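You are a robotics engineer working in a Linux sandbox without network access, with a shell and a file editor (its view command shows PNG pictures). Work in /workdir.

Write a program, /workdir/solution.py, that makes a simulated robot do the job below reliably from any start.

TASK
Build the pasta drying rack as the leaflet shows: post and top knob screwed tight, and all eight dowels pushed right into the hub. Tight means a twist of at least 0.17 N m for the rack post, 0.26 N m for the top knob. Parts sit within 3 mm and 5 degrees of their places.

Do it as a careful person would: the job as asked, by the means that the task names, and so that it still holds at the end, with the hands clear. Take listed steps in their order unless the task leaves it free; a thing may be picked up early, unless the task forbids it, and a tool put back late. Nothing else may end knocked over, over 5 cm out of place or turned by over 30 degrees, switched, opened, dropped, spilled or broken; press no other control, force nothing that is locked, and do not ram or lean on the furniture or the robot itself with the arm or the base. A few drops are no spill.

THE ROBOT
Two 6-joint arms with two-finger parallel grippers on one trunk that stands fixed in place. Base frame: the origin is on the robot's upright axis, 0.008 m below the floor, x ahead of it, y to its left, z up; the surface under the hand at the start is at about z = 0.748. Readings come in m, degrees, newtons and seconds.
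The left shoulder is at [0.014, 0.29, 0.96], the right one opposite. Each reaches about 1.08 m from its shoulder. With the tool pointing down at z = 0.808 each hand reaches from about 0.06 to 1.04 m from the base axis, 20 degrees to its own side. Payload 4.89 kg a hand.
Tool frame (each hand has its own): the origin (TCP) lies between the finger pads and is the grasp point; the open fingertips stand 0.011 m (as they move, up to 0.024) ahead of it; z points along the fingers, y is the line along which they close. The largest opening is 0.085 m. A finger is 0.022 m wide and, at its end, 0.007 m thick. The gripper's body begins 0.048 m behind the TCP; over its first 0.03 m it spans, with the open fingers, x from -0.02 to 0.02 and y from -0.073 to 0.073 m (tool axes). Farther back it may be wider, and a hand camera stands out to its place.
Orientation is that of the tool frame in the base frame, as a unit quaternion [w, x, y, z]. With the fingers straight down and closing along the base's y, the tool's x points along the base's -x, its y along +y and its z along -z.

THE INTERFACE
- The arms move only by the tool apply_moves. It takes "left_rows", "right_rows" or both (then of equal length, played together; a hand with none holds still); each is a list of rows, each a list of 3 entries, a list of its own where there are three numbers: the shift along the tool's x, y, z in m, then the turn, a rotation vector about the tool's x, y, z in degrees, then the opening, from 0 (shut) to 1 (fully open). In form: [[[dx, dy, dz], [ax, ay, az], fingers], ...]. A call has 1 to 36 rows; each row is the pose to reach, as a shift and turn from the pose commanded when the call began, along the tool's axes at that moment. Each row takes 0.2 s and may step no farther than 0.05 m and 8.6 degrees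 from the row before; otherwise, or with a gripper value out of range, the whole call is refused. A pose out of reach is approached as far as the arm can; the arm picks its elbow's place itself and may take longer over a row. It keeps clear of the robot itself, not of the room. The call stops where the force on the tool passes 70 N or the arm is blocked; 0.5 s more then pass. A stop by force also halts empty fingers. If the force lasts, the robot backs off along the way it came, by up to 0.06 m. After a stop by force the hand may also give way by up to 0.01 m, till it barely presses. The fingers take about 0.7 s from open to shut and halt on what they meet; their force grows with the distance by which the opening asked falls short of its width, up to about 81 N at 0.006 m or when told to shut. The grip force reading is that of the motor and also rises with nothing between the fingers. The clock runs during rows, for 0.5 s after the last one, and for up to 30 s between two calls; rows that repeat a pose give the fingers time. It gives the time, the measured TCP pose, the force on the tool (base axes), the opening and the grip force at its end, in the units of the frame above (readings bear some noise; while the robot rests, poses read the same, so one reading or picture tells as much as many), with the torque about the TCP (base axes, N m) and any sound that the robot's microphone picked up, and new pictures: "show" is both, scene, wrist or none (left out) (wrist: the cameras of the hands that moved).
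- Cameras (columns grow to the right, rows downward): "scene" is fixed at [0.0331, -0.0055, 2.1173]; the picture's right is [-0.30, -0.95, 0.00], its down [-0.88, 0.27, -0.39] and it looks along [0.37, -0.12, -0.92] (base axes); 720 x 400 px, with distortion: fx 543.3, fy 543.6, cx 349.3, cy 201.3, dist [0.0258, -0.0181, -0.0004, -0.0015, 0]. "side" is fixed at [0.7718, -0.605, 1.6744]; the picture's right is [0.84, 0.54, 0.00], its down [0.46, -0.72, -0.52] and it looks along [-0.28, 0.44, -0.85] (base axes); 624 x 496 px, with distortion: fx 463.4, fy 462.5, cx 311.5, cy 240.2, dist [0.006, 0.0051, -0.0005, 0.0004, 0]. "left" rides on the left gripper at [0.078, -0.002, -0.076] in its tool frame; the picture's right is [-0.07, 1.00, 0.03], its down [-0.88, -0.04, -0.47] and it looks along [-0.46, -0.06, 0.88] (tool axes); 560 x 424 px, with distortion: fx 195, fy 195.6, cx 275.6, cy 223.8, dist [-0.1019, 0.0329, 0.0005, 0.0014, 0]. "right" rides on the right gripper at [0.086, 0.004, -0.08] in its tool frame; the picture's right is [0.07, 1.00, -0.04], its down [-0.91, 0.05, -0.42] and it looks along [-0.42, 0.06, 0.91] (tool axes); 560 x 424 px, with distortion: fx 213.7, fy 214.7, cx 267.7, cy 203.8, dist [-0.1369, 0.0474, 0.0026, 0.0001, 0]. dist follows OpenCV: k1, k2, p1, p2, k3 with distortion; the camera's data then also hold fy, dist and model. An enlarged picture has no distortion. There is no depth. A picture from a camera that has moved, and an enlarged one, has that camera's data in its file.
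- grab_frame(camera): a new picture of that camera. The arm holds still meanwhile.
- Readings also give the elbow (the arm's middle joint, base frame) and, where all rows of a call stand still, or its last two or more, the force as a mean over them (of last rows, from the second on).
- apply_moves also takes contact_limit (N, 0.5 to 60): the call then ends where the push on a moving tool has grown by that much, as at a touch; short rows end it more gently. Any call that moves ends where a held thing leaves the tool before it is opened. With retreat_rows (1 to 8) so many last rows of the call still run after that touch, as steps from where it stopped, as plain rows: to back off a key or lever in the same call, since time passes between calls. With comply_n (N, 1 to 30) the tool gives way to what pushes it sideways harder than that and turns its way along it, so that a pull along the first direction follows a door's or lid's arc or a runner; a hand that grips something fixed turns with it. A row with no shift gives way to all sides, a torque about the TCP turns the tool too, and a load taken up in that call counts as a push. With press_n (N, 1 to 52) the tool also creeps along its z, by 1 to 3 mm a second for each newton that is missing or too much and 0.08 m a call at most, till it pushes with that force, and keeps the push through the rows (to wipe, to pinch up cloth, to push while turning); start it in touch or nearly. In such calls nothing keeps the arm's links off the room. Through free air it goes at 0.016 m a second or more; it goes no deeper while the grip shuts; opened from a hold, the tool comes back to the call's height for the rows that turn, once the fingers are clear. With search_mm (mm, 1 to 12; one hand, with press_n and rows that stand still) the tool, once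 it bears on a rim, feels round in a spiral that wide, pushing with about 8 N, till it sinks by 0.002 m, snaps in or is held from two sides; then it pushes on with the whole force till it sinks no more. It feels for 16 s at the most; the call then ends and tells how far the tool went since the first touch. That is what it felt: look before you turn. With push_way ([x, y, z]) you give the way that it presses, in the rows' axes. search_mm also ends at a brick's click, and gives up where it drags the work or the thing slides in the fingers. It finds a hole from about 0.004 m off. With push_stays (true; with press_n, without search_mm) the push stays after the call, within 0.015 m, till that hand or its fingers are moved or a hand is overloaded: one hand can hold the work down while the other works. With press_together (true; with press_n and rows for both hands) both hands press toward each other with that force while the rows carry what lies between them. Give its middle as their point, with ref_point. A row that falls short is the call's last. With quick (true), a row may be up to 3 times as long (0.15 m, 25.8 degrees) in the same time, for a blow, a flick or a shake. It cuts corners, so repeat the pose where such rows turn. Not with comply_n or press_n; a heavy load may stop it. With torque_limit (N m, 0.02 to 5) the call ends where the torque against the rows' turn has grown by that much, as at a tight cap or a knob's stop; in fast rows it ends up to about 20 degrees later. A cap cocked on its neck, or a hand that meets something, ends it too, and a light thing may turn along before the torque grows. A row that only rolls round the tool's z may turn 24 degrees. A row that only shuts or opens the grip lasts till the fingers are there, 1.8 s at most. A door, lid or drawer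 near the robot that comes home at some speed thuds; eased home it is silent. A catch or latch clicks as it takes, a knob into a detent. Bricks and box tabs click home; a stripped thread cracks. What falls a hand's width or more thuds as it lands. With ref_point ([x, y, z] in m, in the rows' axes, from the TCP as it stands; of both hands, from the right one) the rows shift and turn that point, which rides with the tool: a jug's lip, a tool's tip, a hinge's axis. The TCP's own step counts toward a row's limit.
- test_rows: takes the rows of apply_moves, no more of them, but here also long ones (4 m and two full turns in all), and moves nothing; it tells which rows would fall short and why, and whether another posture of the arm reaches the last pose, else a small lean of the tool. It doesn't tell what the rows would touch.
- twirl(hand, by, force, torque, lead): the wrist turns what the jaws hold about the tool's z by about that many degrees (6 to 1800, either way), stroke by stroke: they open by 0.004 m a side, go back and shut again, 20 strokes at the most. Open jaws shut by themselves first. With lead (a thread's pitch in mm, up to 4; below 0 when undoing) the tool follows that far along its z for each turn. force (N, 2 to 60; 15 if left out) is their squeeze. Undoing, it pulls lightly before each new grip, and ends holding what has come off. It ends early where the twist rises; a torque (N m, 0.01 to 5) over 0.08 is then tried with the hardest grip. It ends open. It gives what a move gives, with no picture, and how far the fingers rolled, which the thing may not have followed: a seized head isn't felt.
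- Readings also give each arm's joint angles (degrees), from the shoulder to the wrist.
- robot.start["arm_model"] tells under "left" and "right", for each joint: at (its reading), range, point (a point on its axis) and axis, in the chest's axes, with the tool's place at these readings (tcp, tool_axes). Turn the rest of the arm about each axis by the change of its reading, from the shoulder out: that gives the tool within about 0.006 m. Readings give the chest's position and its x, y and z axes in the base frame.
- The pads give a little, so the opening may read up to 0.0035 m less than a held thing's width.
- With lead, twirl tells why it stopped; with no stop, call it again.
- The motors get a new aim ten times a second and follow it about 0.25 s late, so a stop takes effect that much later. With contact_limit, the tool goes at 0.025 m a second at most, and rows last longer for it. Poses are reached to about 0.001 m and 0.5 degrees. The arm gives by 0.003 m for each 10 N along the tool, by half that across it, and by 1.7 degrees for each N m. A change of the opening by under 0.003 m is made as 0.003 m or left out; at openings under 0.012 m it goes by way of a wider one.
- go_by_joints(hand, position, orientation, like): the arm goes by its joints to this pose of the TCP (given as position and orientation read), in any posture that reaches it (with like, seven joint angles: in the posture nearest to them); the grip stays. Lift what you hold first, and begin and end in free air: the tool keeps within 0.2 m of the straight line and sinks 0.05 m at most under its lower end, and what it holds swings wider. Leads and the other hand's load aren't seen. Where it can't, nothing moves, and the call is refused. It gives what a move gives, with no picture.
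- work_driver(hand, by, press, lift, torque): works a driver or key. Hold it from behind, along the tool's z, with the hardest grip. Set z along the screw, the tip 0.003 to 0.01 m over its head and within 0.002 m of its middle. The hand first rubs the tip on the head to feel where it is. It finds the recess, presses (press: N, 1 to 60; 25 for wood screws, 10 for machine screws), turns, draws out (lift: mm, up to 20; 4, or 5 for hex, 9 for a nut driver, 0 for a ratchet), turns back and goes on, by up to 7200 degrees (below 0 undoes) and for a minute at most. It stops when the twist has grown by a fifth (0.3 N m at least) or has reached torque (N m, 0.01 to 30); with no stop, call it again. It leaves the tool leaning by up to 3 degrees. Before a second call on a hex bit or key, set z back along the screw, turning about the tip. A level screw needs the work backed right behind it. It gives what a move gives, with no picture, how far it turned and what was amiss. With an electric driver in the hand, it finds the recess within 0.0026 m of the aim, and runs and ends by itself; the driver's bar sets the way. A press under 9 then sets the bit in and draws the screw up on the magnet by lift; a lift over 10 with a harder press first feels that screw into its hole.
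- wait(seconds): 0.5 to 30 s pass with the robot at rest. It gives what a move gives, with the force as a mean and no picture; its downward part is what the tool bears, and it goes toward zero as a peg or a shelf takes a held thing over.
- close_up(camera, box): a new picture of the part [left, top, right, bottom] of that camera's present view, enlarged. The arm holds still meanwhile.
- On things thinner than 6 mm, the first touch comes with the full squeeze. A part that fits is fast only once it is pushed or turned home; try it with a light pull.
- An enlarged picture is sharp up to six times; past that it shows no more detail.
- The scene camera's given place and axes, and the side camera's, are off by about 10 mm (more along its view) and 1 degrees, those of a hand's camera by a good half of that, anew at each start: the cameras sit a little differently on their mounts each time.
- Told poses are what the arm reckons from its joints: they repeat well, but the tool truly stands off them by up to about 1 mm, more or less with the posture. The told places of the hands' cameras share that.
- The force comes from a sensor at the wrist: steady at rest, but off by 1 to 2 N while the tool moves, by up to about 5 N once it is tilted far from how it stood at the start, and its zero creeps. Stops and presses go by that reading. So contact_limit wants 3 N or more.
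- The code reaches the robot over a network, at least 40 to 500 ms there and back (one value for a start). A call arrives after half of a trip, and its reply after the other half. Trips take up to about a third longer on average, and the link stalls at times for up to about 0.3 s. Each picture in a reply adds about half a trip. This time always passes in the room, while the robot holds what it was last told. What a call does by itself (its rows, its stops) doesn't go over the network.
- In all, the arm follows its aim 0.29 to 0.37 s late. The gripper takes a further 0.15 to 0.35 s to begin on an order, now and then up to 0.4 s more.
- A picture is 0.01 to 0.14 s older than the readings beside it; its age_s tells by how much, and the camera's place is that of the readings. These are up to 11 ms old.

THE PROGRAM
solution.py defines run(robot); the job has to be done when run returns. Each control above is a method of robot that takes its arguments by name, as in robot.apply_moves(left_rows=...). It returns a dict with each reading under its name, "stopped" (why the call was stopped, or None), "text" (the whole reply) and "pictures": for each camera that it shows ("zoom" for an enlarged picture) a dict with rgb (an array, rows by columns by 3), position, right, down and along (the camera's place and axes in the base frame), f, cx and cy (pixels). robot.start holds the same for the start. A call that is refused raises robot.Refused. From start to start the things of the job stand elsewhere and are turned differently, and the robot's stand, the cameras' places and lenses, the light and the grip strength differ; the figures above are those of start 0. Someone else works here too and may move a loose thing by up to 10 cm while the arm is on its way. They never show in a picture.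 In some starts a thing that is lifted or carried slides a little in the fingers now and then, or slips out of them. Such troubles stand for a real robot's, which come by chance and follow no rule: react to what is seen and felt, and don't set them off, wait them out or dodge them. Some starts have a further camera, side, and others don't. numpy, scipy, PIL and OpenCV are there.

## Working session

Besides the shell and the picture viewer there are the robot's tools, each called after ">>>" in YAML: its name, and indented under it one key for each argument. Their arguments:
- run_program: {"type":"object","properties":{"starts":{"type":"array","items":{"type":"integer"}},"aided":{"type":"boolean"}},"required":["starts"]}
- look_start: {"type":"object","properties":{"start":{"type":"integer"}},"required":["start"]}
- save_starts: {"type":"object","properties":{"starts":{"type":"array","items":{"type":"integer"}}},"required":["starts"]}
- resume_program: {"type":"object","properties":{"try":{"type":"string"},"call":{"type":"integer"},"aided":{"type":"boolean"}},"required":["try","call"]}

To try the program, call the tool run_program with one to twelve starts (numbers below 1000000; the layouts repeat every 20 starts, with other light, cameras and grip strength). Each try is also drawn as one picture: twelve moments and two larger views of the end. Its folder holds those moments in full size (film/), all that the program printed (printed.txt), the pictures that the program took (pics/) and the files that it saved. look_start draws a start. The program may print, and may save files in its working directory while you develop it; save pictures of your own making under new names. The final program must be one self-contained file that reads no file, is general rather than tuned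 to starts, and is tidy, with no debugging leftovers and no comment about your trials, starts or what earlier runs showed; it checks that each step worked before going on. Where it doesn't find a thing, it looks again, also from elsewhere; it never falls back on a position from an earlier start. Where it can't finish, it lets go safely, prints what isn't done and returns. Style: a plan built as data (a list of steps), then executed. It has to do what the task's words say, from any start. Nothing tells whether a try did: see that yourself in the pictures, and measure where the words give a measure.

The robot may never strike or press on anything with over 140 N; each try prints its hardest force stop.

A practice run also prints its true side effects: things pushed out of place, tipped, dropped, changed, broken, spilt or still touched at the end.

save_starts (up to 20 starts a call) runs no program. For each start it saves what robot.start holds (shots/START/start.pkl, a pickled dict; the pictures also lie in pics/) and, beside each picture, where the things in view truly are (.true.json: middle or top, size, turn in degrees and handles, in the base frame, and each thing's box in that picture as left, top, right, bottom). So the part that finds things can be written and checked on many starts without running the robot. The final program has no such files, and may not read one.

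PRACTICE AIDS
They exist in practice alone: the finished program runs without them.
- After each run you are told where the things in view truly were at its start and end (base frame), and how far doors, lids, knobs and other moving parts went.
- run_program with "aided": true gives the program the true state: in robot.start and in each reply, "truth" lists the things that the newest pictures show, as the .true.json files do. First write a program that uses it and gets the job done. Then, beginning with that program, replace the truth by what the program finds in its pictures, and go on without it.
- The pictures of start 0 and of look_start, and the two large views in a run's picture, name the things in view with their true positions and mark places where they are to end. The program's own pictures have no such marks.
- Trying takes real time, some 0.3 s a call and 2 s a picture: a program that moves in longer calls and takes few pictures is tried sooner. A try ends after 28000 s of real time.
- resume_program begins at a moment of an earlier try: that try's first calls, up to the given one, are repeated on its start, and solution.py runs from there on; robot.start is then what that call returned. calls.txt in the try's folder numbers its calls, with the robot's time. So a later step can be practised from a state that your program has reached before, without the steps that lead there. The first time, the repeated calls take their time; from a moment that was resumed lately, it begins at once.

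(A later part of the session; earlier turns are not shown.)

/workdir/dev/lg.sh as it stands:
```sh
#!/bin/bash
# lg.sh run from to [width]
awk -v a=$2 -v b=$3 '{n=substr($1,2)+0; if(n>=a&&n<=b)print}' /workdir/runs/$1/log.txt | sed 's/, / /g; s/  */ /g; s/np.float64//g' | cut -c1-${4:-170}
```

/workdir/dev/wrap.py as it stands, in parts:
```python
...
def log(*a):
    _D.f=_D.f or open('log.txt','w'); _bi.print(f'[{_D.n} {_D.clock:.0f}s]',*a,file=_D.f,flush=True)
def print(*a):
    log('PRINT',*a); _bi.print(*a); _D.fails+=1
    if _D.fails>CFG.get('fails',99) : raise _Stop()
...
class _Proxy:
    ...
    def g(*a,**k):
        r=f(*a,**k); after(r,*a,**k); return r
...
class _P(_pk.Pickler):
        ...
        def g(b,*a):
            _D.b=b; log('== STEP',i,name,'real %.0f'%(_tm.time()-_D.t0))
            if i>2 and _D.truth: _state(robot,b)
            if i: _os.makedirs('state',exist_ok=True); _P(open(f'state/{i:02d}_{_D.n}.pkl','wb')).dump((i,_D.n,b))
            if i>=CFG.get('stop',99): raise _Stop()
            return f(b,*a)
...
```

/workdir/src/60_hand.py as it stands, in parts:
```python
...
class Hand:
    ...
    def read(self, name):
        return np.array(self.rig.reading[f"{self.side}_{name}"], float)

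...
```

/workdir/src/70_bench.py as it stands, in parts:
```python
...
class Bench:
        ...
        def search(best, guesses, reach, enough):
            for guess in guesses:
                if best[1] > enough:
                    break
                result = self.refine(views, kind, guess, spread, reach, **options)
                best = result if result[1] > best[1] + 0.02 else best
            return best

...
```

>>> run_program:
  starts: [102,103,104,105,107,110,113,116]
  aided: true

```text
start 102: the program ran to its end; ended at 1109 s after 603 calls; force stops 0; side effects: none; picture: runs/023_start102/film.png
truly, at the start (base frame, m): marble foot middle [0.572, -0.246, 0.764], turned 64.0 degrees; rack hub middle [0.507, -0.018, 0.768], turned -88.0 degrees; drying dowel middle [0.683, 0.142, 0.772], turned -76.0 degrees; drying dowel middle [0.696, 0.102, 0.772], turned -76.0 degrees; drying dowel middle [0.709, 0.061, 0.772], turned -76.0 degrees; drying dowel middle [0.713, 0.018, 0.772], turned -76.0 degrees; drying dowel middle [0.407, -0.48, 0.772], turned -138.0 degrees; drying dowel middle [0.378, -0.51, 0.772], turned -138.0 degrees; drying dowel middle [0.342, -0.535, 0.772], turned -138.0 degrees; drying dowel middle [0.313, -0.565, 0.772], turned -138.0 degrees; rack post middle [0.434, -0.275, 0.781], turned -13.0 degrees; top knob middle [0.609, -0.463, 0.765], turned 29.0 degrees; dowel cradle middle [0.36, -0.523, 0.76], turned -138.0 degrees; pink salt rock middle [0.504, -0.751, 0.803], turned 52.0 degrees; dowel cradle middle [0.701, 0.081, 0.76], turned -76.0 degrees; post cradle middle [0.44, -0.251, 0.763], turned -13.0 degrees
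truly, at the end (base frame, m): marble foot middle [0.574, -0.249, 0.764], turned 16.0 degrees; rack hub middle [0.574, -0.249, 1.008], turned -107.0 degrees; drying dowel middle [0.483, -0.222, 0.999], turned -106.0 degrees; drying dowel middle [0.601, -0.158, 0.999], turned 164.0 degrees; drying dowel middle [0.546, -0.34, 0.999], turned -17.0 degrees; drying dowel middle [0.665, -0.276, 0.999], turned 74.0 degrees; drying dowel middle [0.49, -0.294, 0.998], turned 118.0 degrees; drying dowel middle [0.619, -0.332, 0.998], turned -152.0 degrees; drying dowel middle [0.658, -0.204, 0.999], turned -62.0 degrees; drying dowel middle [0.529, -0.165, 0.998], turned 28.0 degrees; rack post middle [0.574, -0.249, 0.903], turned 69.0 degrees; top knob middle [0.574, -0.249, 1.045], turned 35.0 degrees
The rack is built.

start 103: the program ran to its end; ended at 1086 s after 682 calls; force stops 0; side effects: none; picture: runs/023_start103/film.png
truly, at the start (base frame, m): marble foot middle [0.682, 0.086, 0.755], turned 96.0 degrees; rack hub middle [0.654, 0.261, 0.759], turned -96.0 degrees; drying dowel middle [0.606, 0.478, 0.763], turned -97.0 degrees; drying dowel middle [0.603, 0.435, 0.763], turned -97.0 degrees; drying dowel middle [0.601, 0.393, 0.763], turned -97.0 degrees; drying dowel middle [0.589, 0.351, 0.763], turned -97.0 degrees; drying dowel middle [0.524, -0.193, 0.763], turned -65.0 degrees; drying dowel middle [0.544, -0.229, 0.763], turned -65.0 degrees; drying dowel middle [0.557, -0.272, 0.763], turned -65.0 degrees; drying dowel middle [0.577, -0.308, 0.763], turned -65.0 degrees; rack post middle [0.496, 0.044, 0.771], turned -146.0 degrees; top knob middle [0.659, -0.141, 0.756], turned -59.0 degrees; dowel cradle middle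 [0.551, -0.251, 0.75], turned -65.0 degrees; chilli oil bottle middle [0.475, -0.469, 0.839], turned 80.0 degrees; dowel cradle middle [0.601, 0.414, 0.75], turned -97.0 degrees; post cradle middle [0.482, 0.064, 0.754], turned 34.0 degrees
truly, at the end (base frame, m): marble foot middle [0.685, 0.087, 0.755], turned 87.0 degrees; rack hub middle [0.686, 0.087, 0.999], turned 42.0 degrees; drying dowel middle [0.59, 0.092, 0.991], turned -93.0 degrees; drying dowel middle [0.781, 0.082, 0.99], turned 87.0 degrees; drying dowel middle [0.681, -0.008, 0.99], turned -3.0 degrees; drying dowel middle [0.69, 0.182, 0.991], turned 178.0 degrees; drying dowel middle [0.621, 0.158, 0.991], turned -138.0 degrees; drying dowel middle [0.75, 0.017, 0.991], turned 42.0 degrees; drying dowel middle [0.756, 0.152, 0.991], turned 133.0 degrees; drying dowel middle [0.616, 0.022, 0.992], turned 133.0 degrees; rack post middle [0.685, 0.087, 0.894], turned -7.0 degrees; top knob middle [0.685, 0.087, 1.036], turned -115.0 degrees; chilli oil bottle middle [0.475, -0.469, 0.839], turned 80.0 degrees
The rack is built.

start 104: the program ran to its end; ended at 1116 s after 601 calls; force stops 0; side effects: none; picture: runs/023_start104/film.png
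truly, at the start (base frame, m): marble foot middle [0.731, 0.085, 0.755], turned -178.0 degrees; rack hub middle [0.777, 0.263, 0.759], turned 91.0 degrees; drying dowel middle [0.513, 0.382, 0.763], turned -80.0 degrees; drying dowel middle [0.524, 0.339, 0.763], turned -80.0 degrees; drying dowel middle [0.535, 0.295, 0.763], turned -80.0 degrees; drying dowel middle [0.536, 0.25, 0.763], turned -80.0 degrees; drying dowel middle [0.748, -0.154, 0.763], turned -62.0 degrees; drying dowel middle [0.771, -0.19, 0.763], turned -62.0 degrees; drying dowel middle [0.787, -0.234, 0.763], turned -62.0 degrees; drying dowel middle [0.81, -0.272, 0.763], turned -62.0 degrees; rack post middle [0.549, 0.07, 0.772], turned -156.0 degrees; top knob middle [0.867, 0.032, 0.756], turned 67.0 degrees; post cradle middle [0.537, 0.093, 0.754], turned 25.0 degrees; dowel cradle middle [0.528, 0.316, 0.75], turned -80.0 degrees; dowel cradle middle [0.779, -0.212, 0.75], turned -62.0 degrees
truly, at the end (base frame, m): marble foot middle [0.726, 0.082, 0.755], turned 176.0 degrees; rack hub middle [0.726, 0.082, 1.01], turned -82.0 degrees; drying dowel middle [0.647, 0.141, 1.001], turned -127.0 degrees; drying dowel middle [0.667, 0.002, 1.001], turned -37.0 degrees; drying dowel middle [0.806, 0.023, 1.001], turned 53.0 degrees; drying dowel middle [0.786, 0.161, 1.001], turned 143.0 degrees; drying dowel middle [0.712, 0.18, 1.0], turned -172.0 degrees; drying dowel middle [0.825, 0.096, 1.0], turned 98.0 degrees; drying dowel middle [0.741, -0.016, 1.0], turned 8.0 degrees; drying dowel middle [0.628, 0.067, 1.0], turned -82.0 degrees; rack post middle [0.726, 0.082, 0.901], turned 177.0 degrees; top knob middle [0.726, 0.082, 1.048], turned -123.0 degrees
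The rack is built.

start 105: the program ran to its end; ended at 1218 s after 643 calls; force stops 0; side effects: none; picture: runs/023_start105/film.png
truly, at the start (base frame, m): marble foot middle [0.704, 0.015, 0.76], turned -96.0 degrees; rack hub middle [0.544, 0.2, 0.764], turned -121.0 degrees; drying dowel middle [0.651, 0.435, 0.768], turned -98.0 degrees; drying dowel middle [0.648, 0.39, 0.768], turned -98.0 degrees; drying dowel middle [0.644, 0.346, 0.768], turned -98.0 degrees; drying dowel middle [0.632, 0.303, 0.768], turned -98.0 degrees; drying dowel middle [0.601, -0.201, 0.768], turned -88.0 degrees; drying dowel middle [0.605, -0.244, 0.768], turned -88.0 degrees; drying dowel middle [0.601, -0.289, 0.768], turned -88.0 degrees; drying dowel middle [0.605, -0.332, 0.768], turned -88.0 degrees; rack post middle [0.525, 0.005, 0.777], turned 171.0 degrees; top knob middle [0.585, -0.1, 0.761], turned -106.0 degrees; chilli oil bottle middle [0.776, -0.229, 0.844], turned -134.0 degrees; post cradle middle [0.527, 0.03, 0.759], turned -8.0 degrees; dowel cradle middle [0.603, -0.266, 0.755], turned -88.0 degrees; dowel cradle middle [0.644, 0.368, 0.755], turned -98.0 degrees
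truly, at the end (base frame, m): marble foot middle [0.709, 0.015, 0.76], turned 173.0 degrees; rack hub middle [0.709, 0.015, 1.013], turned 52.0 degrees; drying dowel middle [0.769, 0.093, 1.004], turned 142.0 degrees; drying dowel middle [0.631, 0.076, 1.003], turned -128.0 degrees; drying dowel middle [0.648, -0.062, 1.004], turned -38.0 degrees; drying dowel middle [0.786, -0.045, 1.004], turned 52.0 degrees; drying dowel middle [0.697, 0.113, 1.003], turned -173.0 degrees; drying dowel middle [0.807, 0.027, 1.002], turned 97.0 degrees; drying dowel middle [0.721, -0.082, 1.003], turned 7.0 degrees; drying dowel middle [0.611, 0.004, 1.003], turned -83.0 degrees; rack post middle [0.709, 0.015, 0.904], turned -147.0 degrees; top knob middle [0.709, 0.015, 1.051], turned -156.0 degrees
Trying to put the top knob where the dowels will not overhang it: the knob has moved
The rack is built.

start 107: the program ran to its end; ended at 1085 s after 623 calls; force stops 0; side effects: none; picture: runs/023_start107/film.png
truly, at the start (base frame, m): marble foot middle [0.72, 0.109, 0.761], turned 125.0 degrees; rack hub middle [0.627, 0.259, 0.765], turned -88.0 degrees; drying dowel middle [0.648, 0.532, 0.769], turned -93.0 degrees; drying dowel middle [0.648, 0.492, 0.769], turned -93.0 degrees; drying dowel middle [0.648, 0.452, 0.769], turned -93.0 degrees; drying dowel middle [0.641, 0.412, 0.769], turned -93.0 degrees; drying dowel middle [0.592, -0.102, 0.769], turned -118.0 degrees; drying dowel middle [0.575, -0.139, 0.769], turned -118.0 degrees; drying dowel middle [0.552, -0.172, 0.769], turned -118.0 degrees; drying dowel middle [0.536, -0.208, 0.769], turned -118.0 degrees; rack post middle [0.511, 0.131, 0.777], turned -12.0 degrees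; top knob middle [0.822, -0.027, 0.762], turned -147.0 degrees; dowel cradle middle [0.647, 0.472, 0.757], turned -93.0 degrees; dowel cradle middle [0.563, -0.156, 0.757], turned -118.0 degrees; pink salt rock middle [0.742, -0.272, 0.801], turned -54.0 degrees; leaflet middle [0.928, 0.387, 0.889], turned -81.0 degrees
truly, at the end (base frame, m): marble foot middle [0.721, 0.107, 0.761], turned 24.0 degrees; rack hub middle [0.721, 0.107, 0.991], turned -138.0 degrees; drying dowel middle [0.787, 0.167, 0.985], turned 132.0 degrees; drying dowel middle [0.662, 0.174, 0.983], turned -139.0 degrees; drying dowel middle [0.654, 0.048, 0.984], turned -48.0 degrees; drying dowel middle [0.78, 0.041, 0.985], turned 42.0 degrees; drying dowel middle [0.631, 0.112, 0.982], turned -93.0 degrees; drying dowel middle [0.726, 0.196, 0.982], turned 177.0 degrees; drying dowel middle [0.81, 0.102, 0.984], turned 87.0 degrees; drying dowel middle [0.716, 0.018, 0.983], turned -3.0 degrees; rack post middle [0.721, 0.107, 0.893], turned 58.0 degrees; top knob middle [0.721, 0.107, 1.026], turned 146.0 degrees
The rack is built.

start 110: the program ran to its end; ended at 179 s after 88 calls; force stops 0; side effects: rack knob on the floor; picture: runs/023_start110/film.png
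truly, at the start (base frame, m): marble foot middle [0.795, -0.014, 0.751], turned 5.0 degrees; rack hub middle [0.652, 0.093, 0.755], turned -123.0 degrees; drying dowel middle [0.663, 0.409, 0.759], turned -109.0 degrees; drying dowel middle [0.652, 0.37, 0.759], turned -109.0 degrees; drying dowel middle [0.642, 0.331, 0.759], turned -109.0 degrees; drying dowel middle [0.624, 0.294, 0.759], turned -109.0 degrees; drying dowel middle [0.862, -0.264, 0.759], turned -92.0 degrees; drying dowel middle [0.863, -0.303, 0.759], turned -92.0 degrees; drying dowel middle [0.856, -0.345, 0.759], turned -92.0 degrees; drying dowel middle [0.857, -0.385, 0.759], turned -92.0 degrees; rack post middle [0.591, -0.063, 0.767], turned -163.0 degrees; top knob middle [0.767, -0.178, 0.752], turned -80.0 degrees; dowel cradle middle [0.646, 0.35, 0.747], turned -109.0 degrees; tumbler middle [0.64, -0.296, 0.782], turned 93.0 degrees; leaflet middle [0.986, 0.213, 0.879], turned -85.0 degrees; dowel cradle middle [0.86, -0.324, 0.747], turned -92.0 degrees
truly, at the end (base frame, m): marble foot middle [0.795, -0.014, 0.751], turned 5.0 degrees; rack hub middle [0.652, 0.093, 0.755], turned -123.0 degrees; drying dowel middle [0.663, 0.409, 0.759], turned -109.0 degrees; drying dowel middle [0.652, 0.37, 0.759], turned -109.0 degrees; drying dowel middle [0.642, 0.331, 0.759], turned -109.0 degrees; drying dowel middle [0.624, 0.294, 0.759], turned -109.0 degrees; drying dowel middle [0.862, -0.264, 0.759], turned -92.0 degrees; drying dowel middle [0.863, -0.303, 0.759], turned -92.0 degrees; drying dowel middle [0.856, -0.345, 0.759], turned -92.0 degrees; drying dowel middle [0.857, -0.385, 0.759], turned -92.0 degrees; rack post middle [0.591, -0.063, 0.767], turned -163.0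 degrees; top knob middle [1.267, -1.766, 0.012], turned -38.0 degrees
Trying to put the top knob where the dowels will not overhang it: the knob slipped out of the right hand
Trying to put the top knob where the dowels will not overhang it: no loose knob is in view
Trying to put the top knob where the dowels will not overhang it: no loose knob is in view
Trying to put the top knob where the dowels will not overhang it: no loose knob is in view
Trying to put the top knob where the dowels will not overhang it: no loose knob is in view
Trying to put the top knob where the dowels will not overhang it: no loose knob is in view
Not done: put the top knob where the dowels will not overhang it; stand the post on the foot's stud; screw the post tight; slide the hub onto the post; push dowel 1 into the hub; push dowel 2 into the hub; push dowel 3 into the hub; push dowel 4 into the hub; push dowel 5 into the hub; push dowel 6 into the hub; push dowel 7 into the hub; push dowel 8 into the hub; let go of the hub; start the top knob on its thread; screw the top knob tight; take the hands away

start 113: the program ran to its end; ended at 1406 s after 740 calls; force stops 0; side effects: none; picture: runs/023_start113/film.png
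truly, at the start (base frame, m): marble foot middle [0.865, -0.033, 0.756], turned -83.0 degrees; rack hub middle [0.875, 0.174, 0.76], turned -111.0 degrees; drying dowel middle [0.777, 0.399, 0.765], turned -86.0 degrees; drying dowel middle [0.784, 0.354, 0.765], turned -86.0 degrees; drying dowel middle [0.79, 0.309, 0.765], turned -86.0 degrees; drying dowel middle [0.787, 0.264, 0.765], turned -86.0 degrees; drying dowel middle [0.839, -0.24, 0.765], turned -69.0 degrees; drying dowel middle [0.858, -0.281, 0.765], turned -69.0 degrees; drying dowel middle [0.868, -0.325, 0.765], turned -69.0 degrees; drying dowel middle [0.888, -0.366, 0.765], turned -69.0 degrees; rack post middle [0.695, -0.002, 0.774], turned -168.0 degrees; top knob middle [0.941, -0.131, 0.757], turned 115.0 degrees; dowel cradle middle [0.863, -0.303, 0.751], turned -69.0 degrees; post cradle middle [0.688, 0.022, 0.755], turned 12.0 degrees; dowel cradle middle [0.785, 0.331, 0.751], turned -86.0 degrees
truly, at the end (base frame, m): marble foot middle [0.863, -0.033, 0.756], turned -108.0 degrees; rack hub middle [0.863, -0.033, 1.014], turned -138.0 degrees; drying dowel middle [0.868, 0.067, 1.005], turned 178.0 degrees; drying dowel middle [0.763, -0.028, 1.005], turned -93.0 degrees; drying dowel middle [0.859, -0.134, 1.005], turned -2.0 degrees; drying dowel middle [0.964, -0.038, 1.005], turned 87.0 degrees; drying dowel middle [0.931, -0.108, 1.004], turned 42.0 degrees; drying dowel middle [0.789, -0.101, 1.004], turned -48.0 degrees; drying dowel middle [0.938, 0.034, 1.004], turned 132.0 degrees; drying dowel middle [0.796, 0.041, 1.004], turned -138.0 degrees; rack post middle [0.863, -0.033, 0.904], turned 176.0 degrees; top knob middle [0.863, -0.033, 1.053], turned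 -77.0 degrees
Trying to put the top knob where the dowels will not overhang it: the knob has moved
The rack is built.

start 116: the program ran to its end; ended at 1138 s after 660 calls; force stops 0; side effects: none; picture: runs/023_start116/film.png
truly, at the start (base frame, m): marble foot middle [0.701, 0.089, 0.75], turned -90.0 degrees; rack hub middle [0.584, 0.283, 0.754], turned 32.0 degrees; drying dowel middle [0.615, 0.504, 0.758], turned -64.0 degrees; drying dowel middle [0.637, 0.466, 0.758], turned -64.0 degrees; drying dowel middle [0.66, 0.427, 0.758], turned -64.0 degrees; drying dowel middle [0.674, 0.385, 0.758], turned -64.0 degrees; drying dowel middle [0.696, -0.151, 0.758], turned -113.0 degrees; drying dowel middle [0.681, -0.193, 0.758], turned -113.0 degrees; drying dowel middle [0.657, -0.232, 0.758], turned -113.0 degrees; drying dowel middle [0.642, -0.274, 0.758], turned -113.0 degrees; rack post middle [0.557, 0.039, 0.767], turned 177.0 degrees; top knob middle [0.838, 0.04, 0.751], turned -168.0 degrees; post cradle middle [0.557, 0.064, 0.749], turned -3.0 degrees; dowel cradle middle [0.648, 0.445, 0.745], turned -64.0 degrees; dowel cradle middle [0.669, -0.213, 0.745], turned -113.0 degrees; leaflet middle [0.913, 0.382, 0.862], turned -83.0 degrees
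truly, at the end (base frame, m): marble foot middle [0.702, 0.091, 0.75], turned -93.0 degrees; rack hub middle [0.702, 0.091, 1.004], turned 52.0 degrees; drying dowel middle [0.641, 0.014, 0.994], turned 142.0 degrees; drying dowel middle [0.624, 0.152, 0.995], turned 52.0 degrees; drying dowel middle [0.779, 0.03, 0.994], turned 51.0 degrees; drying dowel middle [0.763, 0.169, 0.994], turned 141.0 degrees; drying dowel middle [0.8, 0.103, 0.994], turned 96.0 degrees; drying dowel middle [0.713, -0.007, 0.993], turned 6.0 degrees; drying dowel middle [0.691, 0.19, 0.994], turned -174.0 degrees; drying dowel middle [0.603, 0.08, 0.994], turned -83.0 degrees; rack post middle [0.702, 0.091, 0.895], turned -169.0 degrees; top knob middle [0.702, 0.091, 1.042], turned 180.0 degrees; chilli oil bottle middle [0.437, 0.563, 0.834], turned 42.0 degrees
The rack is built.
```

```bash
cd /workdir; dev/lg.sh 023_start110 35 60 260; sed -n 38,48p runs/023_start110/calls.txt; echo; dev/lg.sh 023_start105 35 70 200; echo; dev/lg.sh 023_start113 35 70 200; grep -h END runs/023*/log.txt
```

```text
[35 63s] calibrated right [-0.842 2.088 -4.894] s 0.9439 foot at [795 -14 751] ax [0. 0. 1.] sup 1.00 err [-0.5 -0. 0.4] true yaw 5.0 tilt 0
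[35 63s] spots {'post': [(592 -80)] 'hub': [(652 92)] 'dowel': [(862 -304) (854 -346) (860 -264) (642 330) (622 294) (854 -386) (662 408) (650 370)] 'knob': [(766 -180)]}
[35 63s] == STEP 1 put the top knob where the dowels will not overhang it real 75
[38 76s] locate knob at [ 767 -178 752] ax [-0.001 0. 1. ] sup 1.00 err [-0. -0.4 0.5] true yaw -80.0 tilt 0
[38 76s] grasp cost 3.84 right z [-0.53 0.26 -0.81]
[44 90s] fetched right w 0.0335 in_hand [13.01 0. 31.636] [-0.59 0. -0.807]
[45 96s] note ['heard: thud' 'stopped in row 24 (right hand): the held thing left the tool; the commanded pose is now the measured one']
[45 96s] PRINT Trying to put the top knob where the dowels will not overhang it: the knob slipped out of the right hand
[46 97s] note ['heard: thud thud thud thud']
[56 114s] spots {'post': [(600 -80)] 'hub': [(648 90)] 'dowel': [(856 -390) (640 330) (858 -304) (622 292) (858 -264) (660 408) (652 368) (854 -348)] 'knob': []}
[56 114s] == STEP 1 put the top knob where the dowels will not overhang it real 108
[56 114s] PRINT Trying to put the top knob where the dowels will not overhang it: no loose knob is in view
38 76.2 s close_up
39 82.7 s apply_moves
40 82.7 s close_up
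41 84.3 s apply_moves
42 86.7 s apply_moves
43 88.2 s apply_moves
44 90.1 s apply_moves
45 95.7 s apply_moves
46 97.0 s apply_moves
47 98.6 s apply_moves
48 101.5 s apply_moves

[35 75s] calibrated right [ 3.493 -0.658 0.842] s 1.0272 foot at [705 15 761] ax [0. 0. 1.] sup 0.99 err [0.8 0.2 0.7] true yaw -96.0 tilt 0
[35 75s] spots {'post': [(518 -16)] 'hub': [(544 200)] 'dowel': [(646 390) (644 346) (602 -202) (650 434) (602 -290) (632 304) (606 -334) (606 -244)] 'knob': [(586 -100)]}
[35 75s] == STEP 1 put the top knob where the dowels will not overhang it real 76
[38 91s] locate knob at [586 -99 762] ax [-0. -0. 1.] sup 1.00 err [0.7 0.6 0.9] true yaw -106.0 tilt 0
[38 91s] grasp cost 0.06 right z [ 0. 0. -1.]
[40 94s] PRINT Trying to put the top knob where the dowels will not overhang it: the knob has moved
[51 118s] spots {'post': [(528 -14)] 'hub': [(542 198)] 'dowel': [(606 -334) (602 -290) (606 -244) (648 390) (602 -202) (644 346) (650 434) (632 304)] 'knob': [(634 -134)]}
[51 118s] == STEP 1 put the top knob where the dowels will not overhang it real 101
[54 127s] locate knob at [ 635 -135 762] ax [-0.001 -0.001 1. ] sup 1.00 err [ 0.3 -0.1 0.9] true yaw -103.0 tilt 0
[54 127s] grasp cost 0.07 right z [ 0. 0. -1.]
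[60 140s] fetched right w 0.0363 in_hand [ 0.024 -0. 32.74 ] [ 0.002 0. -1. ]
[62 148s] note ["stopped in row 22 (right hand): the force on the tool changed by as much as was asked; the commanded pose now lies on the row's line as far along as "]
[67 153s] locate knob at [ 420 -170 762] ax [-0.004 -0.003 1. ] sup 1.00 err [0.5 0.1 0.7] true yaw -110.0 tilt 0
[67 153s] == STEP 2 stand the post on the foot's stud real 121
[70 156s] locate post at [526 5 775] ax [-0.139 -0.99 -0.003] sup 0.98 err [ 0.9 -0.3 -2. ] true yaw 171.0 tilt 90
[70 156s] grasp cost 0.06 right z [ 0.08 0.57 -0.82]

[35 70s] calibrated right [ 2.129 5.944 -0.698] s 1.0474 foot at [865 -34 756] ax [0. 0. 1.] sup 1.00 err [-0.1 -0.8 -0.3] true yaw -83.0 tilt 0
[35 70s] spots {'post': [(688 22)] 'hub': [(876 172)] 'dowel': [(836 -242) (866 -328) (854 -284) (782 352) (790 308) (884 -370) (788 264) (776 396)] 'knob': [(940 -132)]}
[35 70s] == STEP 1 put the top knob where the dowels will not overhang it real 75
[38 85s] locate knob at [ 941 -131 757] ax [0.001 0.001 1. ] sup 0.84 err [-0.2 0. -0. ] true yaw 115.0 tilt 0
[38 85s] grasp cost 0.16 right z [ 0.17 0.01 -0.98]
[40 88s] PRINT Trying to put the top knob where the dowels will not overhang it: the knob has moved
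[51 111s] spots {'post': [(704 -24)] 'hub': [(856 164)] 'dowel': [(864 -328) (852 -284) (836 -242) (788 306) (782 350) (776 396) (784 260) (884 -368)] 'knob': [(994 -198)]}
[51 111s] == STEP 1 put the top knob where the dowels will not overhang it real 100
[54 120s] locate knob at [ 994 -195 757] ax [0. 0. 1.] sup 0.86 err [ 0.3 0.1 -0.1] true yaw 115.0 tilt 0
[54 120s] grasp cost 0.21 right z [ 0.33 0.08 -0.94]
[60 132s] fetched right w 0.0372 in_hand [ 8.667 0. 34.896] [-0.342 -0. -0.94 ]
[62 141s] note ["stopped in row 23 (right hand): the force on the tool changed by as much as was asked; the commanded pose now lies on the row's line as far along as "]
[67 146s] locate knob at [ 782 -530 757] ax [-0. 0. 1.] sup 1.00 err [-0.5 0.2 -0.1] true yaw 97.0 tilt 0
[67 146s] == STEP 2 stand the post on the foot's stud real 120
[70 151s] locate post at [695 -3 773] ax [ 0.216 -0.976 -0.007] sup 1.00 err [-0.2 -0.9 -0.8] true yaw -168.0 tilt 90
[70 151s] grasp cost 0.07 right z [-0.12 0.56 -0.82]
[603 1108s] END real 1116
[682 1086s] END real 1099
[601 1116s] END real 1104
[643 1217s] END real 1200
[623 1084s] END real 1092
[88 179s] END real 160
[740 1406s] END real 1364
[660 1138s] END real 1163
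```

View /workdir/runs/023_start110/film.png

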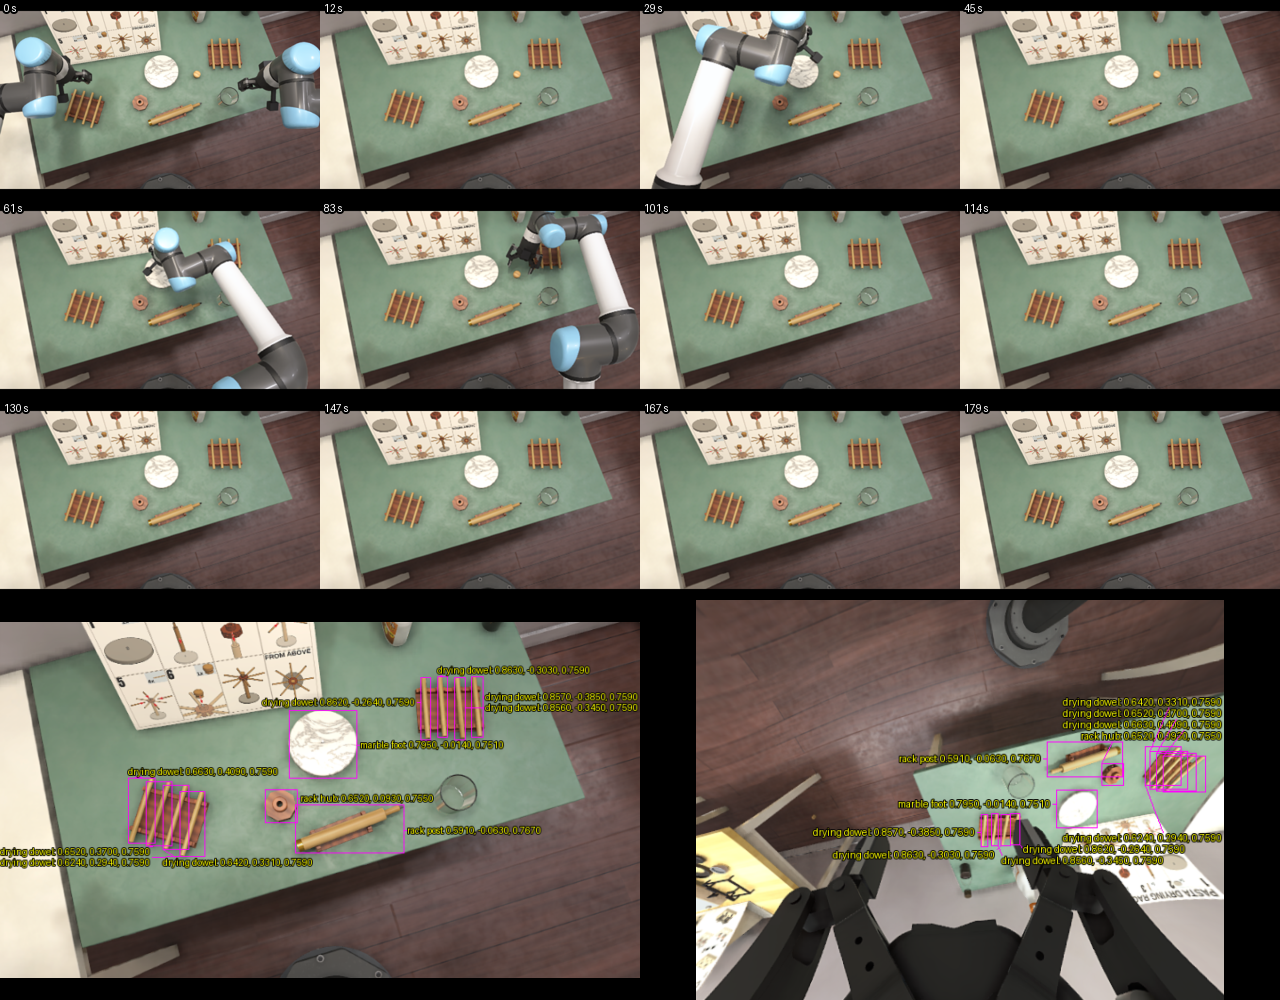

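```bash
cd /workdir && cat > dev/sum.py <<'E'
import sys,re,glob
for d in sorted(glob.glob(f'/workdir/runs/{sys.argv[1]}*')):
    L=open(d+'/log.txt').read().split('\n'); g=lambda k:[l for l in L if k in l]
    num=lambda l:l[1:].split()[0]
    out=d.split('start')[1]+' s'+''.join(re.findall(r' s (\d\.\d\d)',' '.join(g('calibrated')))[-1:])
    out+=' turned '+','.join(l.split()[-1].split('.')[0] for l in g('screw_down t'))+' T '+','.join(l.split()[-1][:4] for l in g('] tighten'))
    P=[re.search(r'pushed (\S+) of (\S+) sliding (\d+) home (\w)',l).groups()+(num(l),) for l in g('pushed')]
    out+=' fr '+'/'.join(map(str,(min(int(p[2]) for p in P),max(int(p[2]) for p in P)))) if P else ''
    out+=' nothome '+' '.join(f'{p[4]}:{p[0]}/{p[1]}' for p in P if p[3]=='F')+f' n{len(P)}'
    c=[float(l.split('cost ')[1].split()[0]) for l in g('grasp cost')]; out+=f' maxcost {max(c,default=0):.1f}'
    out+=' routes '+' '.join(num(l)+':'+l.split('crowding ')[1].split()[0] for l in g('  route') if num(l) not in '012' and float(l.split('crowding ')[1].split()[0])>2)
    S={}
    for l in g(' sup '):
        m=re.search(r'\] (locate|load|rack) (?:left |right )?(\w+) .* sup (\S+)',l)
        if m: S.setdefault(m[1][:3]+m[2][0],[]).append(float(m[3]))
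    out+=' sup '+' '.join(f'{k}{min(v):.2f}' for k,v in S.items() if min(v)<0.72)
    print(out)
    D=g('DOWELS')
    if D and len(sys.argv)>2:
        v=eval(D[-1].split('DOWELS')[1]); print('    out',[x[1] for x in v],'dz',[x[2] for x in v])
    for l in g('note'):
        if 'changed by as much' not in l: print('    ',l[:170])
E
python3 dev/sum.py 023 1; grep -E 'TRUE' runs/023_start107/log.txt | sed -n '1,3p;12,16p' | cut -c1-160
```

```text
102 s0.98 turned 1270,2540 T 0.42,0.42 fr 6/12 nothome  n8 maxcost 0.7 routes  sup 
    out [0.2, -0.5, -0.0, 0.3, -0.0, 0.3, -0.0, 0.3] dz [-1.1, -2.1, -1.1, -1.1, -1.1, -2.1, -1.1, -2.1]
103 s0.99 turned 1460,2250 T 0.54,0.63 fr 0/35 nothome  n11 maxcost 0.6 routes  sup load0.71 loak0.68 rack0.66
    out [0.2, -0.2, 0.9, 0.8, 0.2, -0.2, -0.5, -0.2] dz [-0.1, -0.1, -0.1, -0.1, 0.9, -1.1, -0.1, -1.1]
104 s1.03 turned 1230,2020 T 0.57,0.66 fr 0/17 nothome  n11 maxcost 0.7 routes  sup rack0.71
    out [-0.2, 0.0, 0.6, -0.2, -0.4, -0.8, -0.2, 0.0] dz [-1.7, -0.7, -1.7, -0.7, -1.7, -0.7, -1.7, -0.7]
     [69 166s]   note ['the left tool went since the first touch: [-0.0022, -0.0029, 0.0]']
105 s1.02 turned 1520,2490,2510 T 0.36,0.39,0.50 fr 10/17 nothome  n8 maxcost 0.7 routes  sup 
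    out [-0.2, 0.1, 0.4, 0.0, -0.4, -0.9, -1.0, 0.1] dz [-0.8, -1.8, -1.8, -1.8, -0.8, -1.8, -0.8, -2.8]
107 s0.93 turned 1250,1920,1940 T 0.29,0.32,0.43 fr 19/35 nothome  n8 maxcost 0.6 routes  sup 
    out [-0.2, -0.3, -0.9, -0.3, -0.3, -0.3, -0.2, 0.7] dz [0.5, -0.5, 1.5, 0.5, 1.5, -1.5, -0.5, -1.5]
110 s0.94 turned  T  nothome  n0 maxcost 3.8 routes  sup 
     [45 96s]   note ['heard: thud', 'stopped in row 24 (right hand): the held thing left the tool; the commanded pose is now the measured one']
     [46 97s]   note ['heard: thud, thud, thud, thud']
113 s1.04 turned 1260,2430 T 0.59,0.61 fr 20/33 nothome  n8 maxcost 0.8 routes  sup 
    out [-0.1, 0.5, 0.7, 0.6, 0.0, -0.4, -0.7, -0.4] dz [-1.6, -0.6, -1.6, -0.6, -1.6, -0.6, -1.6, -0.6]
     [170 397s]   note ['the left tool went since the first touch: [0.0002, -0.0004, 0.0]']
116 s1.03 turned 1270,2600 T 0.53,0.66 fr 1/12 nothome  n11 maxcost 2.2 routes  sup 
    out [-0.0, 0.6, -0.0, 0.6, -0.8, -0.4, -0.8, -0.3] dz [-1.7, -1.7, -0.7, -1.7, -1.7, -2.7, -1.7, -1.7]
     [132 295s]   note ['the left tool went since the first touch: [-0.0002, -0.0001, -0.0001]']
[72 152s] TRUE foot [720 108 761] y125 t0 post [720 108 897] y-22 t0  hub [627 259 765] y-88 t0 knob [ 630 -381  762] y-83 t0
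[118 241s] TRUE foot [721 108 761] y117 t0 post [721 108 893] y151 t0  hub [627 259 765] y-88 t0 knob [ 630 -381  762] y-83 t0
[136 275s] TRUE foot [721 108 761] y117 t0 post [721 108 893] y151 t0  hub [721 108 991] y-67 t0 knob [ 630 -381  762] y-83 t0
[516 878s] TRUE foot [721 107 761] y116 t0 post [721 107 893] y150 t0  hub [721 107 991] y-46 t0 knob [ 630 -381  762] y-83 t0
[541 926s] TRUE foot [722 107 761] y116 t0 post [722 107 893] y150 t0  hub [722 107 991] y-46 t0 knob [ 722  107 1031] y-132 t0
[622 1080s] TRUE foot [721 107 761] y24 t0 post [721 107 893] y58 t0  hub [721 107 991] y-138 t0 knob [ 721  107 1026] y146 t0
```

```bash
cd /workdir && for s in 105 107; do grep -h DOWELS runs/023_start$s/log.txt | python3 -c "
import sys
for l in sys.stdin:
    v=eval(l.split('DOWELS')[1])
    if v: print(l.split(']')[0],{x[0]:x[2] for x in v})
"; done; grep -h pushed runs/023_start10[34]/log.txt runs/023_start116/log.txt
```

```text
[217 440s {7: 0.2}
[256 510s {1: 0.2, 7: 0.2}
[294 577s {1: -0.8, 3: 1.2, 7: -0.8}
[333 646s {1: -0.8, 3: 0.2, 5: -0.8, 7: -0.8}
[382 734s {1: -1.8, 2: 0.2, 3: -0.8, 5: -0.8, 7: -0.8}
[420 801s {1: -0.8, 2: -0.8, 3: -0.8, 4: 0.2, 5: -0.8, 7: -0.8}
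[459 870s {1: -0.8, 2: 0.2, 3: -0.8, 4: -0.8, 5: -1.8, 6: -0.8, 7: -1.8}
[497 939s {0: 0.2, 1: -1.8, 2: -0.8, 3: -0.8, 4: -0.8, 5: -0.8, 6: -0.8, 7: -1.8}
[500 943s {0: 0.2, 1: -1.8, 2: -0.8, 3: -0.8, 4: -0.8, 5: -0.8, 6: -0.8, 7: -1.8}
[527 996s {0: 0.2, 1: -1.8, 2: -0.8, 3: -0.8, 4: -0.8, 5: -0.8, 6: -0.8, 7: -1.8}
[642 1212s {0: -0.8, 1: -1.8, 2: -1.8, 3: -1.8, 4: -0.8, 5: -1.8, 6: -0.8, 7: -2.8}
[184 351s {7: -0.5}
[228 423s {5: -0.5, 7: 0.5}
[271 494s {3: 0.5, 5: 0.5, 7: 2.5}
[316 567s {1: 0.5, 3: 2.5, 5: 2.5, 7: -0.5}
[374 656s {1: 2.5, 3: 3.5, 5: -0.5, 6: -0.5, 7: -2.5}
[421 729s {0: -0.5, 1: -0.5, 3: 3.5, 5: 1.5, 6: 0.5, 7: -2.5}
[467 802s {0: 1.5, 1: -0.5, 2: -0.5, 3: -0.5, 5: 1.5, 6: 2.5, 7: 0.5}
[513 875s {0: 3.5, 1: 2.5, 2: 2.5, 3: -0.5, 4: -0.5, 5: -2.5, 6: 0.5, 7: 0.5}
[516 878s {0: 0.5, 1: 0.5, 2: 1.5, 3: 0.5, 4: 1.5, 5: -0.5, 6: 0.5, 7: -1.5}
[541 926s {0: 0.5, 1: 0.5, 2: 1.5, 3: 0.5, 4: 1.5, 5: -0.5, 6: 0.5, 7: -1.5}
[622 1080s {0: 0.5, 1: -0.5, 2: 1.5, 3: 0.5, 4: 1.5, 5: -1.5, 6: -0.5, 7: -1.5}
[198 358s] pushed 24.7 of 23.5 sliding 25 home True
[218 385s] pushed 21.2 of 21.4 sliding 2 home True
[258 441s] pushed 25.2 of 24.0 sliding 24 home True
[302 505s] pushed 24.2 of 23.6 sliding 31 home True
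[320 528s] pushed 21.7 of 22.0 sliding 0 home True
[358 582s] pushed 24.7 of 23.8 sliding 18 home True
[377 608s] pushed 22.1 of 22.0 sliding 1 home True
[432 690s] pushed 24.5 of 23.8 sliding 25 home True
[475 754s] pushed 24.8 of 24.0 sliding 29 home True
[516 812s] pushed 24.1 of 23.7 sliding 21 home True
[563 889s] pushed 25.8 of 23.9 sliding 35 home True
[170 363s] pushed 25.2 of 24.8 sliding 17 home True
[189 392s] pushed 23.3 of 22.8 sliding 1 home True
[227 457s] pushed 24.6 of 24.4 sliding 9 home True
[267 525s] pushed 24.8 of 24.8 sliding 12 home True
[307 594s] pushed 25.1 of 25.0 sliding 11 home True
[325 622s] pushed 23.4 of 22.8 sliding 1 home True
[372 703s] pushed 25.0 of 24.9 sliding 11 home True
[410 769s] pushed 24.7 of 24.6 sliding 12 home True
[429 798s] pushed 23.2 of 22.8 sliding 0 home True
[467 862s] pushed 25.0 of 24.9 sliding 11 home True
[505 928s] pushed 24.8 of 24.3 sliding 13 home True
[179 368s] pushed 24.9 of 24.7 sliding 11 home True
[198 394s] pushed 22.6 of 22.5 sliding 1 home True
[237 456s] pushed 24.4 of 24.4 sliding 8 home True
[276 518s] pushed 25.5 of 25.0 sliding 9 home True
[316 581s] pushed 25.1 of 24.4 sliding 8 home True
[367 660s] pushed 24.8 of 24.8 sliding 12 home True
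[386 686s] pushed 23.4 of 22.7 sliding 1 home True
[427 754s] pushed 24.6 of 24.7 sliding 8 home True
[448 783s] pushed 22.9 of 22.5 sliding 1 home True
[490 852s] pushed 25.5 of 24.7 sliding 12 home True
[530 919s] pushed 25.4 of 25.0 sliding 10 home True
```

```bash
cd /workdir && for s in 104 116; do grep -E 'load dowel|pushed' runs/023_start$s/log.txt | sed 's/load dowel at \[[^]]*\] ax \[[^]]*\]//; s/true yaw.*in_hand//; s/  */ /g' | head -14; done; dev/lg.sh 023_start104 157 170 130 | sed -n '1,3p;20,30p'
```

```text
[156 339s] sup 0.93 err [-0.5 0.7 1. ] [-94.605 0.077 58.549] [ 0.911 0.001 -0.413]
[170 363s] pushed 25.2 of 24.8 sliding 17 home True
[171 363s] sup 0.78 err [-2. -3.2 -3. ] [-86.519 -1.844 67.356] [ 0.869 0.02 -0.494]
[189 392s] pushed 23.3 of 22.8 sliding 1 home True
[213 433s] sup 0.94 err [-0.5 0.3 1.2] [-93.661 -0.513 59.058] [ 0.909 0.007 -0.417]
[227 457s] pushed 24.6 of 24.4 sliding 9 home True
[228 457s] sup 0.91 err [-0.3 0.9 1.4] [-94.256 -0.586 59.272] [ 0.91 0.01 -0.413]
[252 500s] sup 0.94 err [0.1 0.6 1.1] [-93.542 -0.096 59.011] [ 0.908 0.003 -0.418]
[267 525s] pushed 24.8 of 24.8 sliding 12 home True
[268 525s] sup 0.88 err [-1.1 -0.9 -0.8] [-90.217 -1.119 63.232] [ 0.891 0.01 -0.453]
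[292 569s] sup 0.95 err [0.1 0.5 1.6] [-93.958 0.166 57.696] [ 0.911 0.002 -0.413]
[307 594s] pushed 25.1 of 25.0 sliding 11 home True
[308 594s] sup 0.76 err [-3. -4.9 -3.5] [-82.217 -2.469 69.43 ] [ 0.849 0.026 -0.528]
[325 622s] pushed 23.4 of 22.8 sliding 1 home True
[164 345s] sup 0.89 err [0.6 0.2 0.2] [-87.325 0.225 74.034] [ 0.839 0.002 -0.544]
[179 368s] pushed 24.9 of 24.7 sliding 11 home True
[180 368s] sup 0.76 err [-1.8 -5. 1.1] [-81.973 0.464 72.362] [ 0.826 -0.007 -0.564]
[198 394s] pushed 22.6 of 22.5 sliding 1 home True
[222 434s] sup 0.93 err [ 0.5 -0.2 0.5] [-86.36 0.136 73.879] [ 0.836 -0.002 -0.548]
[237 456s] pushed 24.4 of 24.4 sliding 8 home True
[238 456s] sup 0.92 err [ 0.4 -1.1 0.4] [-85.751 0.216 73.529] [ 0.834 -0.004 -0.551]
[262 497s] sup 0.95 err [0.8 0.4 0.4] [-86.819 1.051 73.734] [ 0.84 -0.008 -0.543]
[276 518s] pushed 25.5 of 25.0 sliding 9 home True
[277 518s] sup 0.93 err [-0.3 -0.9 0.5] [-85.091 0.78 74.711] [ 0.832 -0.007 -0.555]
[301 558s] sup 0.89 err [-0.1 -0.2 1.3] [-87.768 -0.141 73.658] [ 0.842 0.002 -0.54 ]
[316 581s] pushed 25.1 of 24.4 sliding 8 home True
[317 581s] sup 0.80 err [ 0.9 -0.2 1.4] [-88.078 -0. 72.889] [ 0.844 0. -0.536]
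[354 639s] sup 0.91 err [-0.6 0.1 1.1] [-85.288 0.018 73.863] [ 0.841 0.001 -0.541]
[158 343s] weigh r 3 [0.6449 -0.0448 1.0163] Z [12.6 19.9] F [-0.4 0.0 -0.3] T [0.04 -0.05 0.03] w 0.0124 86.1
[159 345s] g l 3 [0.7268 0.0823 1.0395] Z [-0.2 -0.3] F [0.2 -0.1 0.3] T [0.02 0.02 -0.01] w 0.0373 81.4
[159 345s] g r 3 [0.6463 -0.0422 1.0163] Z [12.6 19.9] F [-0.4 0.0 -0.5] T [0.06 -0.07 0.02] w 0.0124 85.8
[168 359s] g l 3 [0.7269 0.0828 1.0395] Z [-0.2 -0.3] F [11.5 13.6 0.2] T [0.53 -0.43 0.04] w 0.0373 81.9
[168 359s] g r 3 [0.6586 -0.0236 1.0167] Z [12.6 19.9] F [-11.7 -14.0 1.1] T [-0.01 0.02 0.23] w 0.0124 86.2
[169 361s] g l 3 [0.7278 0.0833 1.0398] Z [-0.1 -0.1] F [13.9 19.9 -0.1] T [0.51 -0.37 -0.1] w 0.0373 82.2
[169 361s] g r 3 [0.6596 -0.0225 1.0174] Z [12.6 19.8] F [-17.1 -23.5 1.1] T [-0.05 0.0 0.23] w 0.0124 85.7
[170 363s] g l 4 [0.7264 0.0827 1.0397] Z [-0.2 -0.2] F [-0.5 1.4 0.6] T [-0.04 0.12 -0.09] w 0.0373 82.0
[170 363s] g r 4 [0.6576 -0.0233 1.0172] Z [12.8 19.7] F [0.3 -1.4 -2.1] T [0.03 -0.05 -0.07] w 0.0124 85.6
[170 363s] pushed 25.2 of 24.8 sliding 17 home True
```

```bash
cd /workdir && cat > solution.py <<'E'
import numpy as np
from scipy.spatial.transform import Rotation
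def run(robot):
    s=robot.start
    print(s['right_position'],Rotation.from_quat(np.roll(s['right_orientation'],-1)).as_matrix()@[-.59,0,-.807],s['right_grip_width'],s['right_gripper_force'])
    for i in range(5):
        r=robot.grab_frame(camera='scene'); print(r['clock'],[(t['centre'],t['tilt']) for t in r['truth'] if t['name']=='top knob'])
E
```

```text
(no output)
```

>>> resume_program:
  try: "023_start110"
  call: 45
  aided: true

```text
start 110: the program crashed; ended at 96 s after 1 calls; force stops 0; side effects: rack knob on the floor; picture: runs/024_start110/film.png
truly, at the start (base frame, m): marble foot middle [0.795, -0.014, 0.751], turned 5.0 degrees; rack hub middle [0.652, 0.093, 0.755], turned -123.0 degrees; drying dowel middle [0.663, 0.409, 0.759], turned -109.0 degrees; drying dowel middle [0.652, 0.37, 0.759], turned -109.0 degrees; drying dowel middle [0.642, 0.331, 0.759], turned -109.0 degrees; drying dowel middle [0.624, 0.294, 0.759], turned -109.0 degrees; drying dowel middle [0.862, -0.264, 0.759], turned -92.0 degrees; drying dowel middle [0.863, -0.303, 0.759], turned -92.0 degrees; drying dowel middle [0.856, -0.345, 0.759], turned -92.0 degrees; drying dowel middle [0.857, -0.385, 0.759], turned -92.0 degrees; rack post middle [0.591, -0.063, 0.767], turned -163.0 degrees; top knob middle [0.767, -0.178, 0.752], turned -80.0 degrees; dowel cradle middle [0.646, 0.35, 0.747], turned -109.0 degrees; tumbler middle [0.64, -0.296, 0.782], turned 93.0 degrees; leaflet middle [0.986, 0.213, 0.879], turned -85.0 degrees; dowel cradle middle [0.86, -0.324, 0.747], turned -92.0 degrees
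truly, at the end (base frame, m): marble foot middle [0.795, -0.014, 0.751], turned 5.0 degrees; rack hub middle [0.652, 0.093, 0.755], turned -123.0 degrees; drying dowel middle [0.663, 0.409, 0.759], turned -109.0 degrees; drying dowel middle [0.652, 0.37, 0.759], turned -109.0 degrees; drying dowel middle [0.642, 0.331, 0.759], turned -109.0 degrees; drying dowel middle [0.624, 0.294, 0.759], turned -109.0 degrees; drying dowel middle [0.862, -0.264, 0.759], turned -92.0 degrees; drying dowel middle [0.863, -0.303, 0.759], turned -92.0 degrees; drying dowel middle [0.856, -0.345, 0.759], turned -92.0 degrees; drying dowel middle [0.857, -0.385, 0.759], turned -92.0 degrees; rack post middle [0.591, -0.063, 0.767], turned -163.0 degrees; top knob middle [0.722, -0.843, 0.082], turned 55.0 degrees; tumbler middle [0.64, -0.296, 0.782], turned 93.0 degrees; dowel cradle middle [0.86, -0.324, 0.747], turned -92.0 degrees; balsamic bottle middle [1.081, -0.458, 0.812], turned 91.0 degrees
[0.6974, -0.4984, 0.8336] [0.01562049 0.01504879 0.99943911] 0.0 61.9
Traceback (most recent call last):
  File "solution.py", line 7, in run
    r=robot.grab_frame(camera='scene'); print(r['clock'],[(t['centre'],t['tilt']) for t in r['truth'] if t['name']=='top knob'])
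                                              ~^^^^^^^^^
KeyError: 'clock'
```

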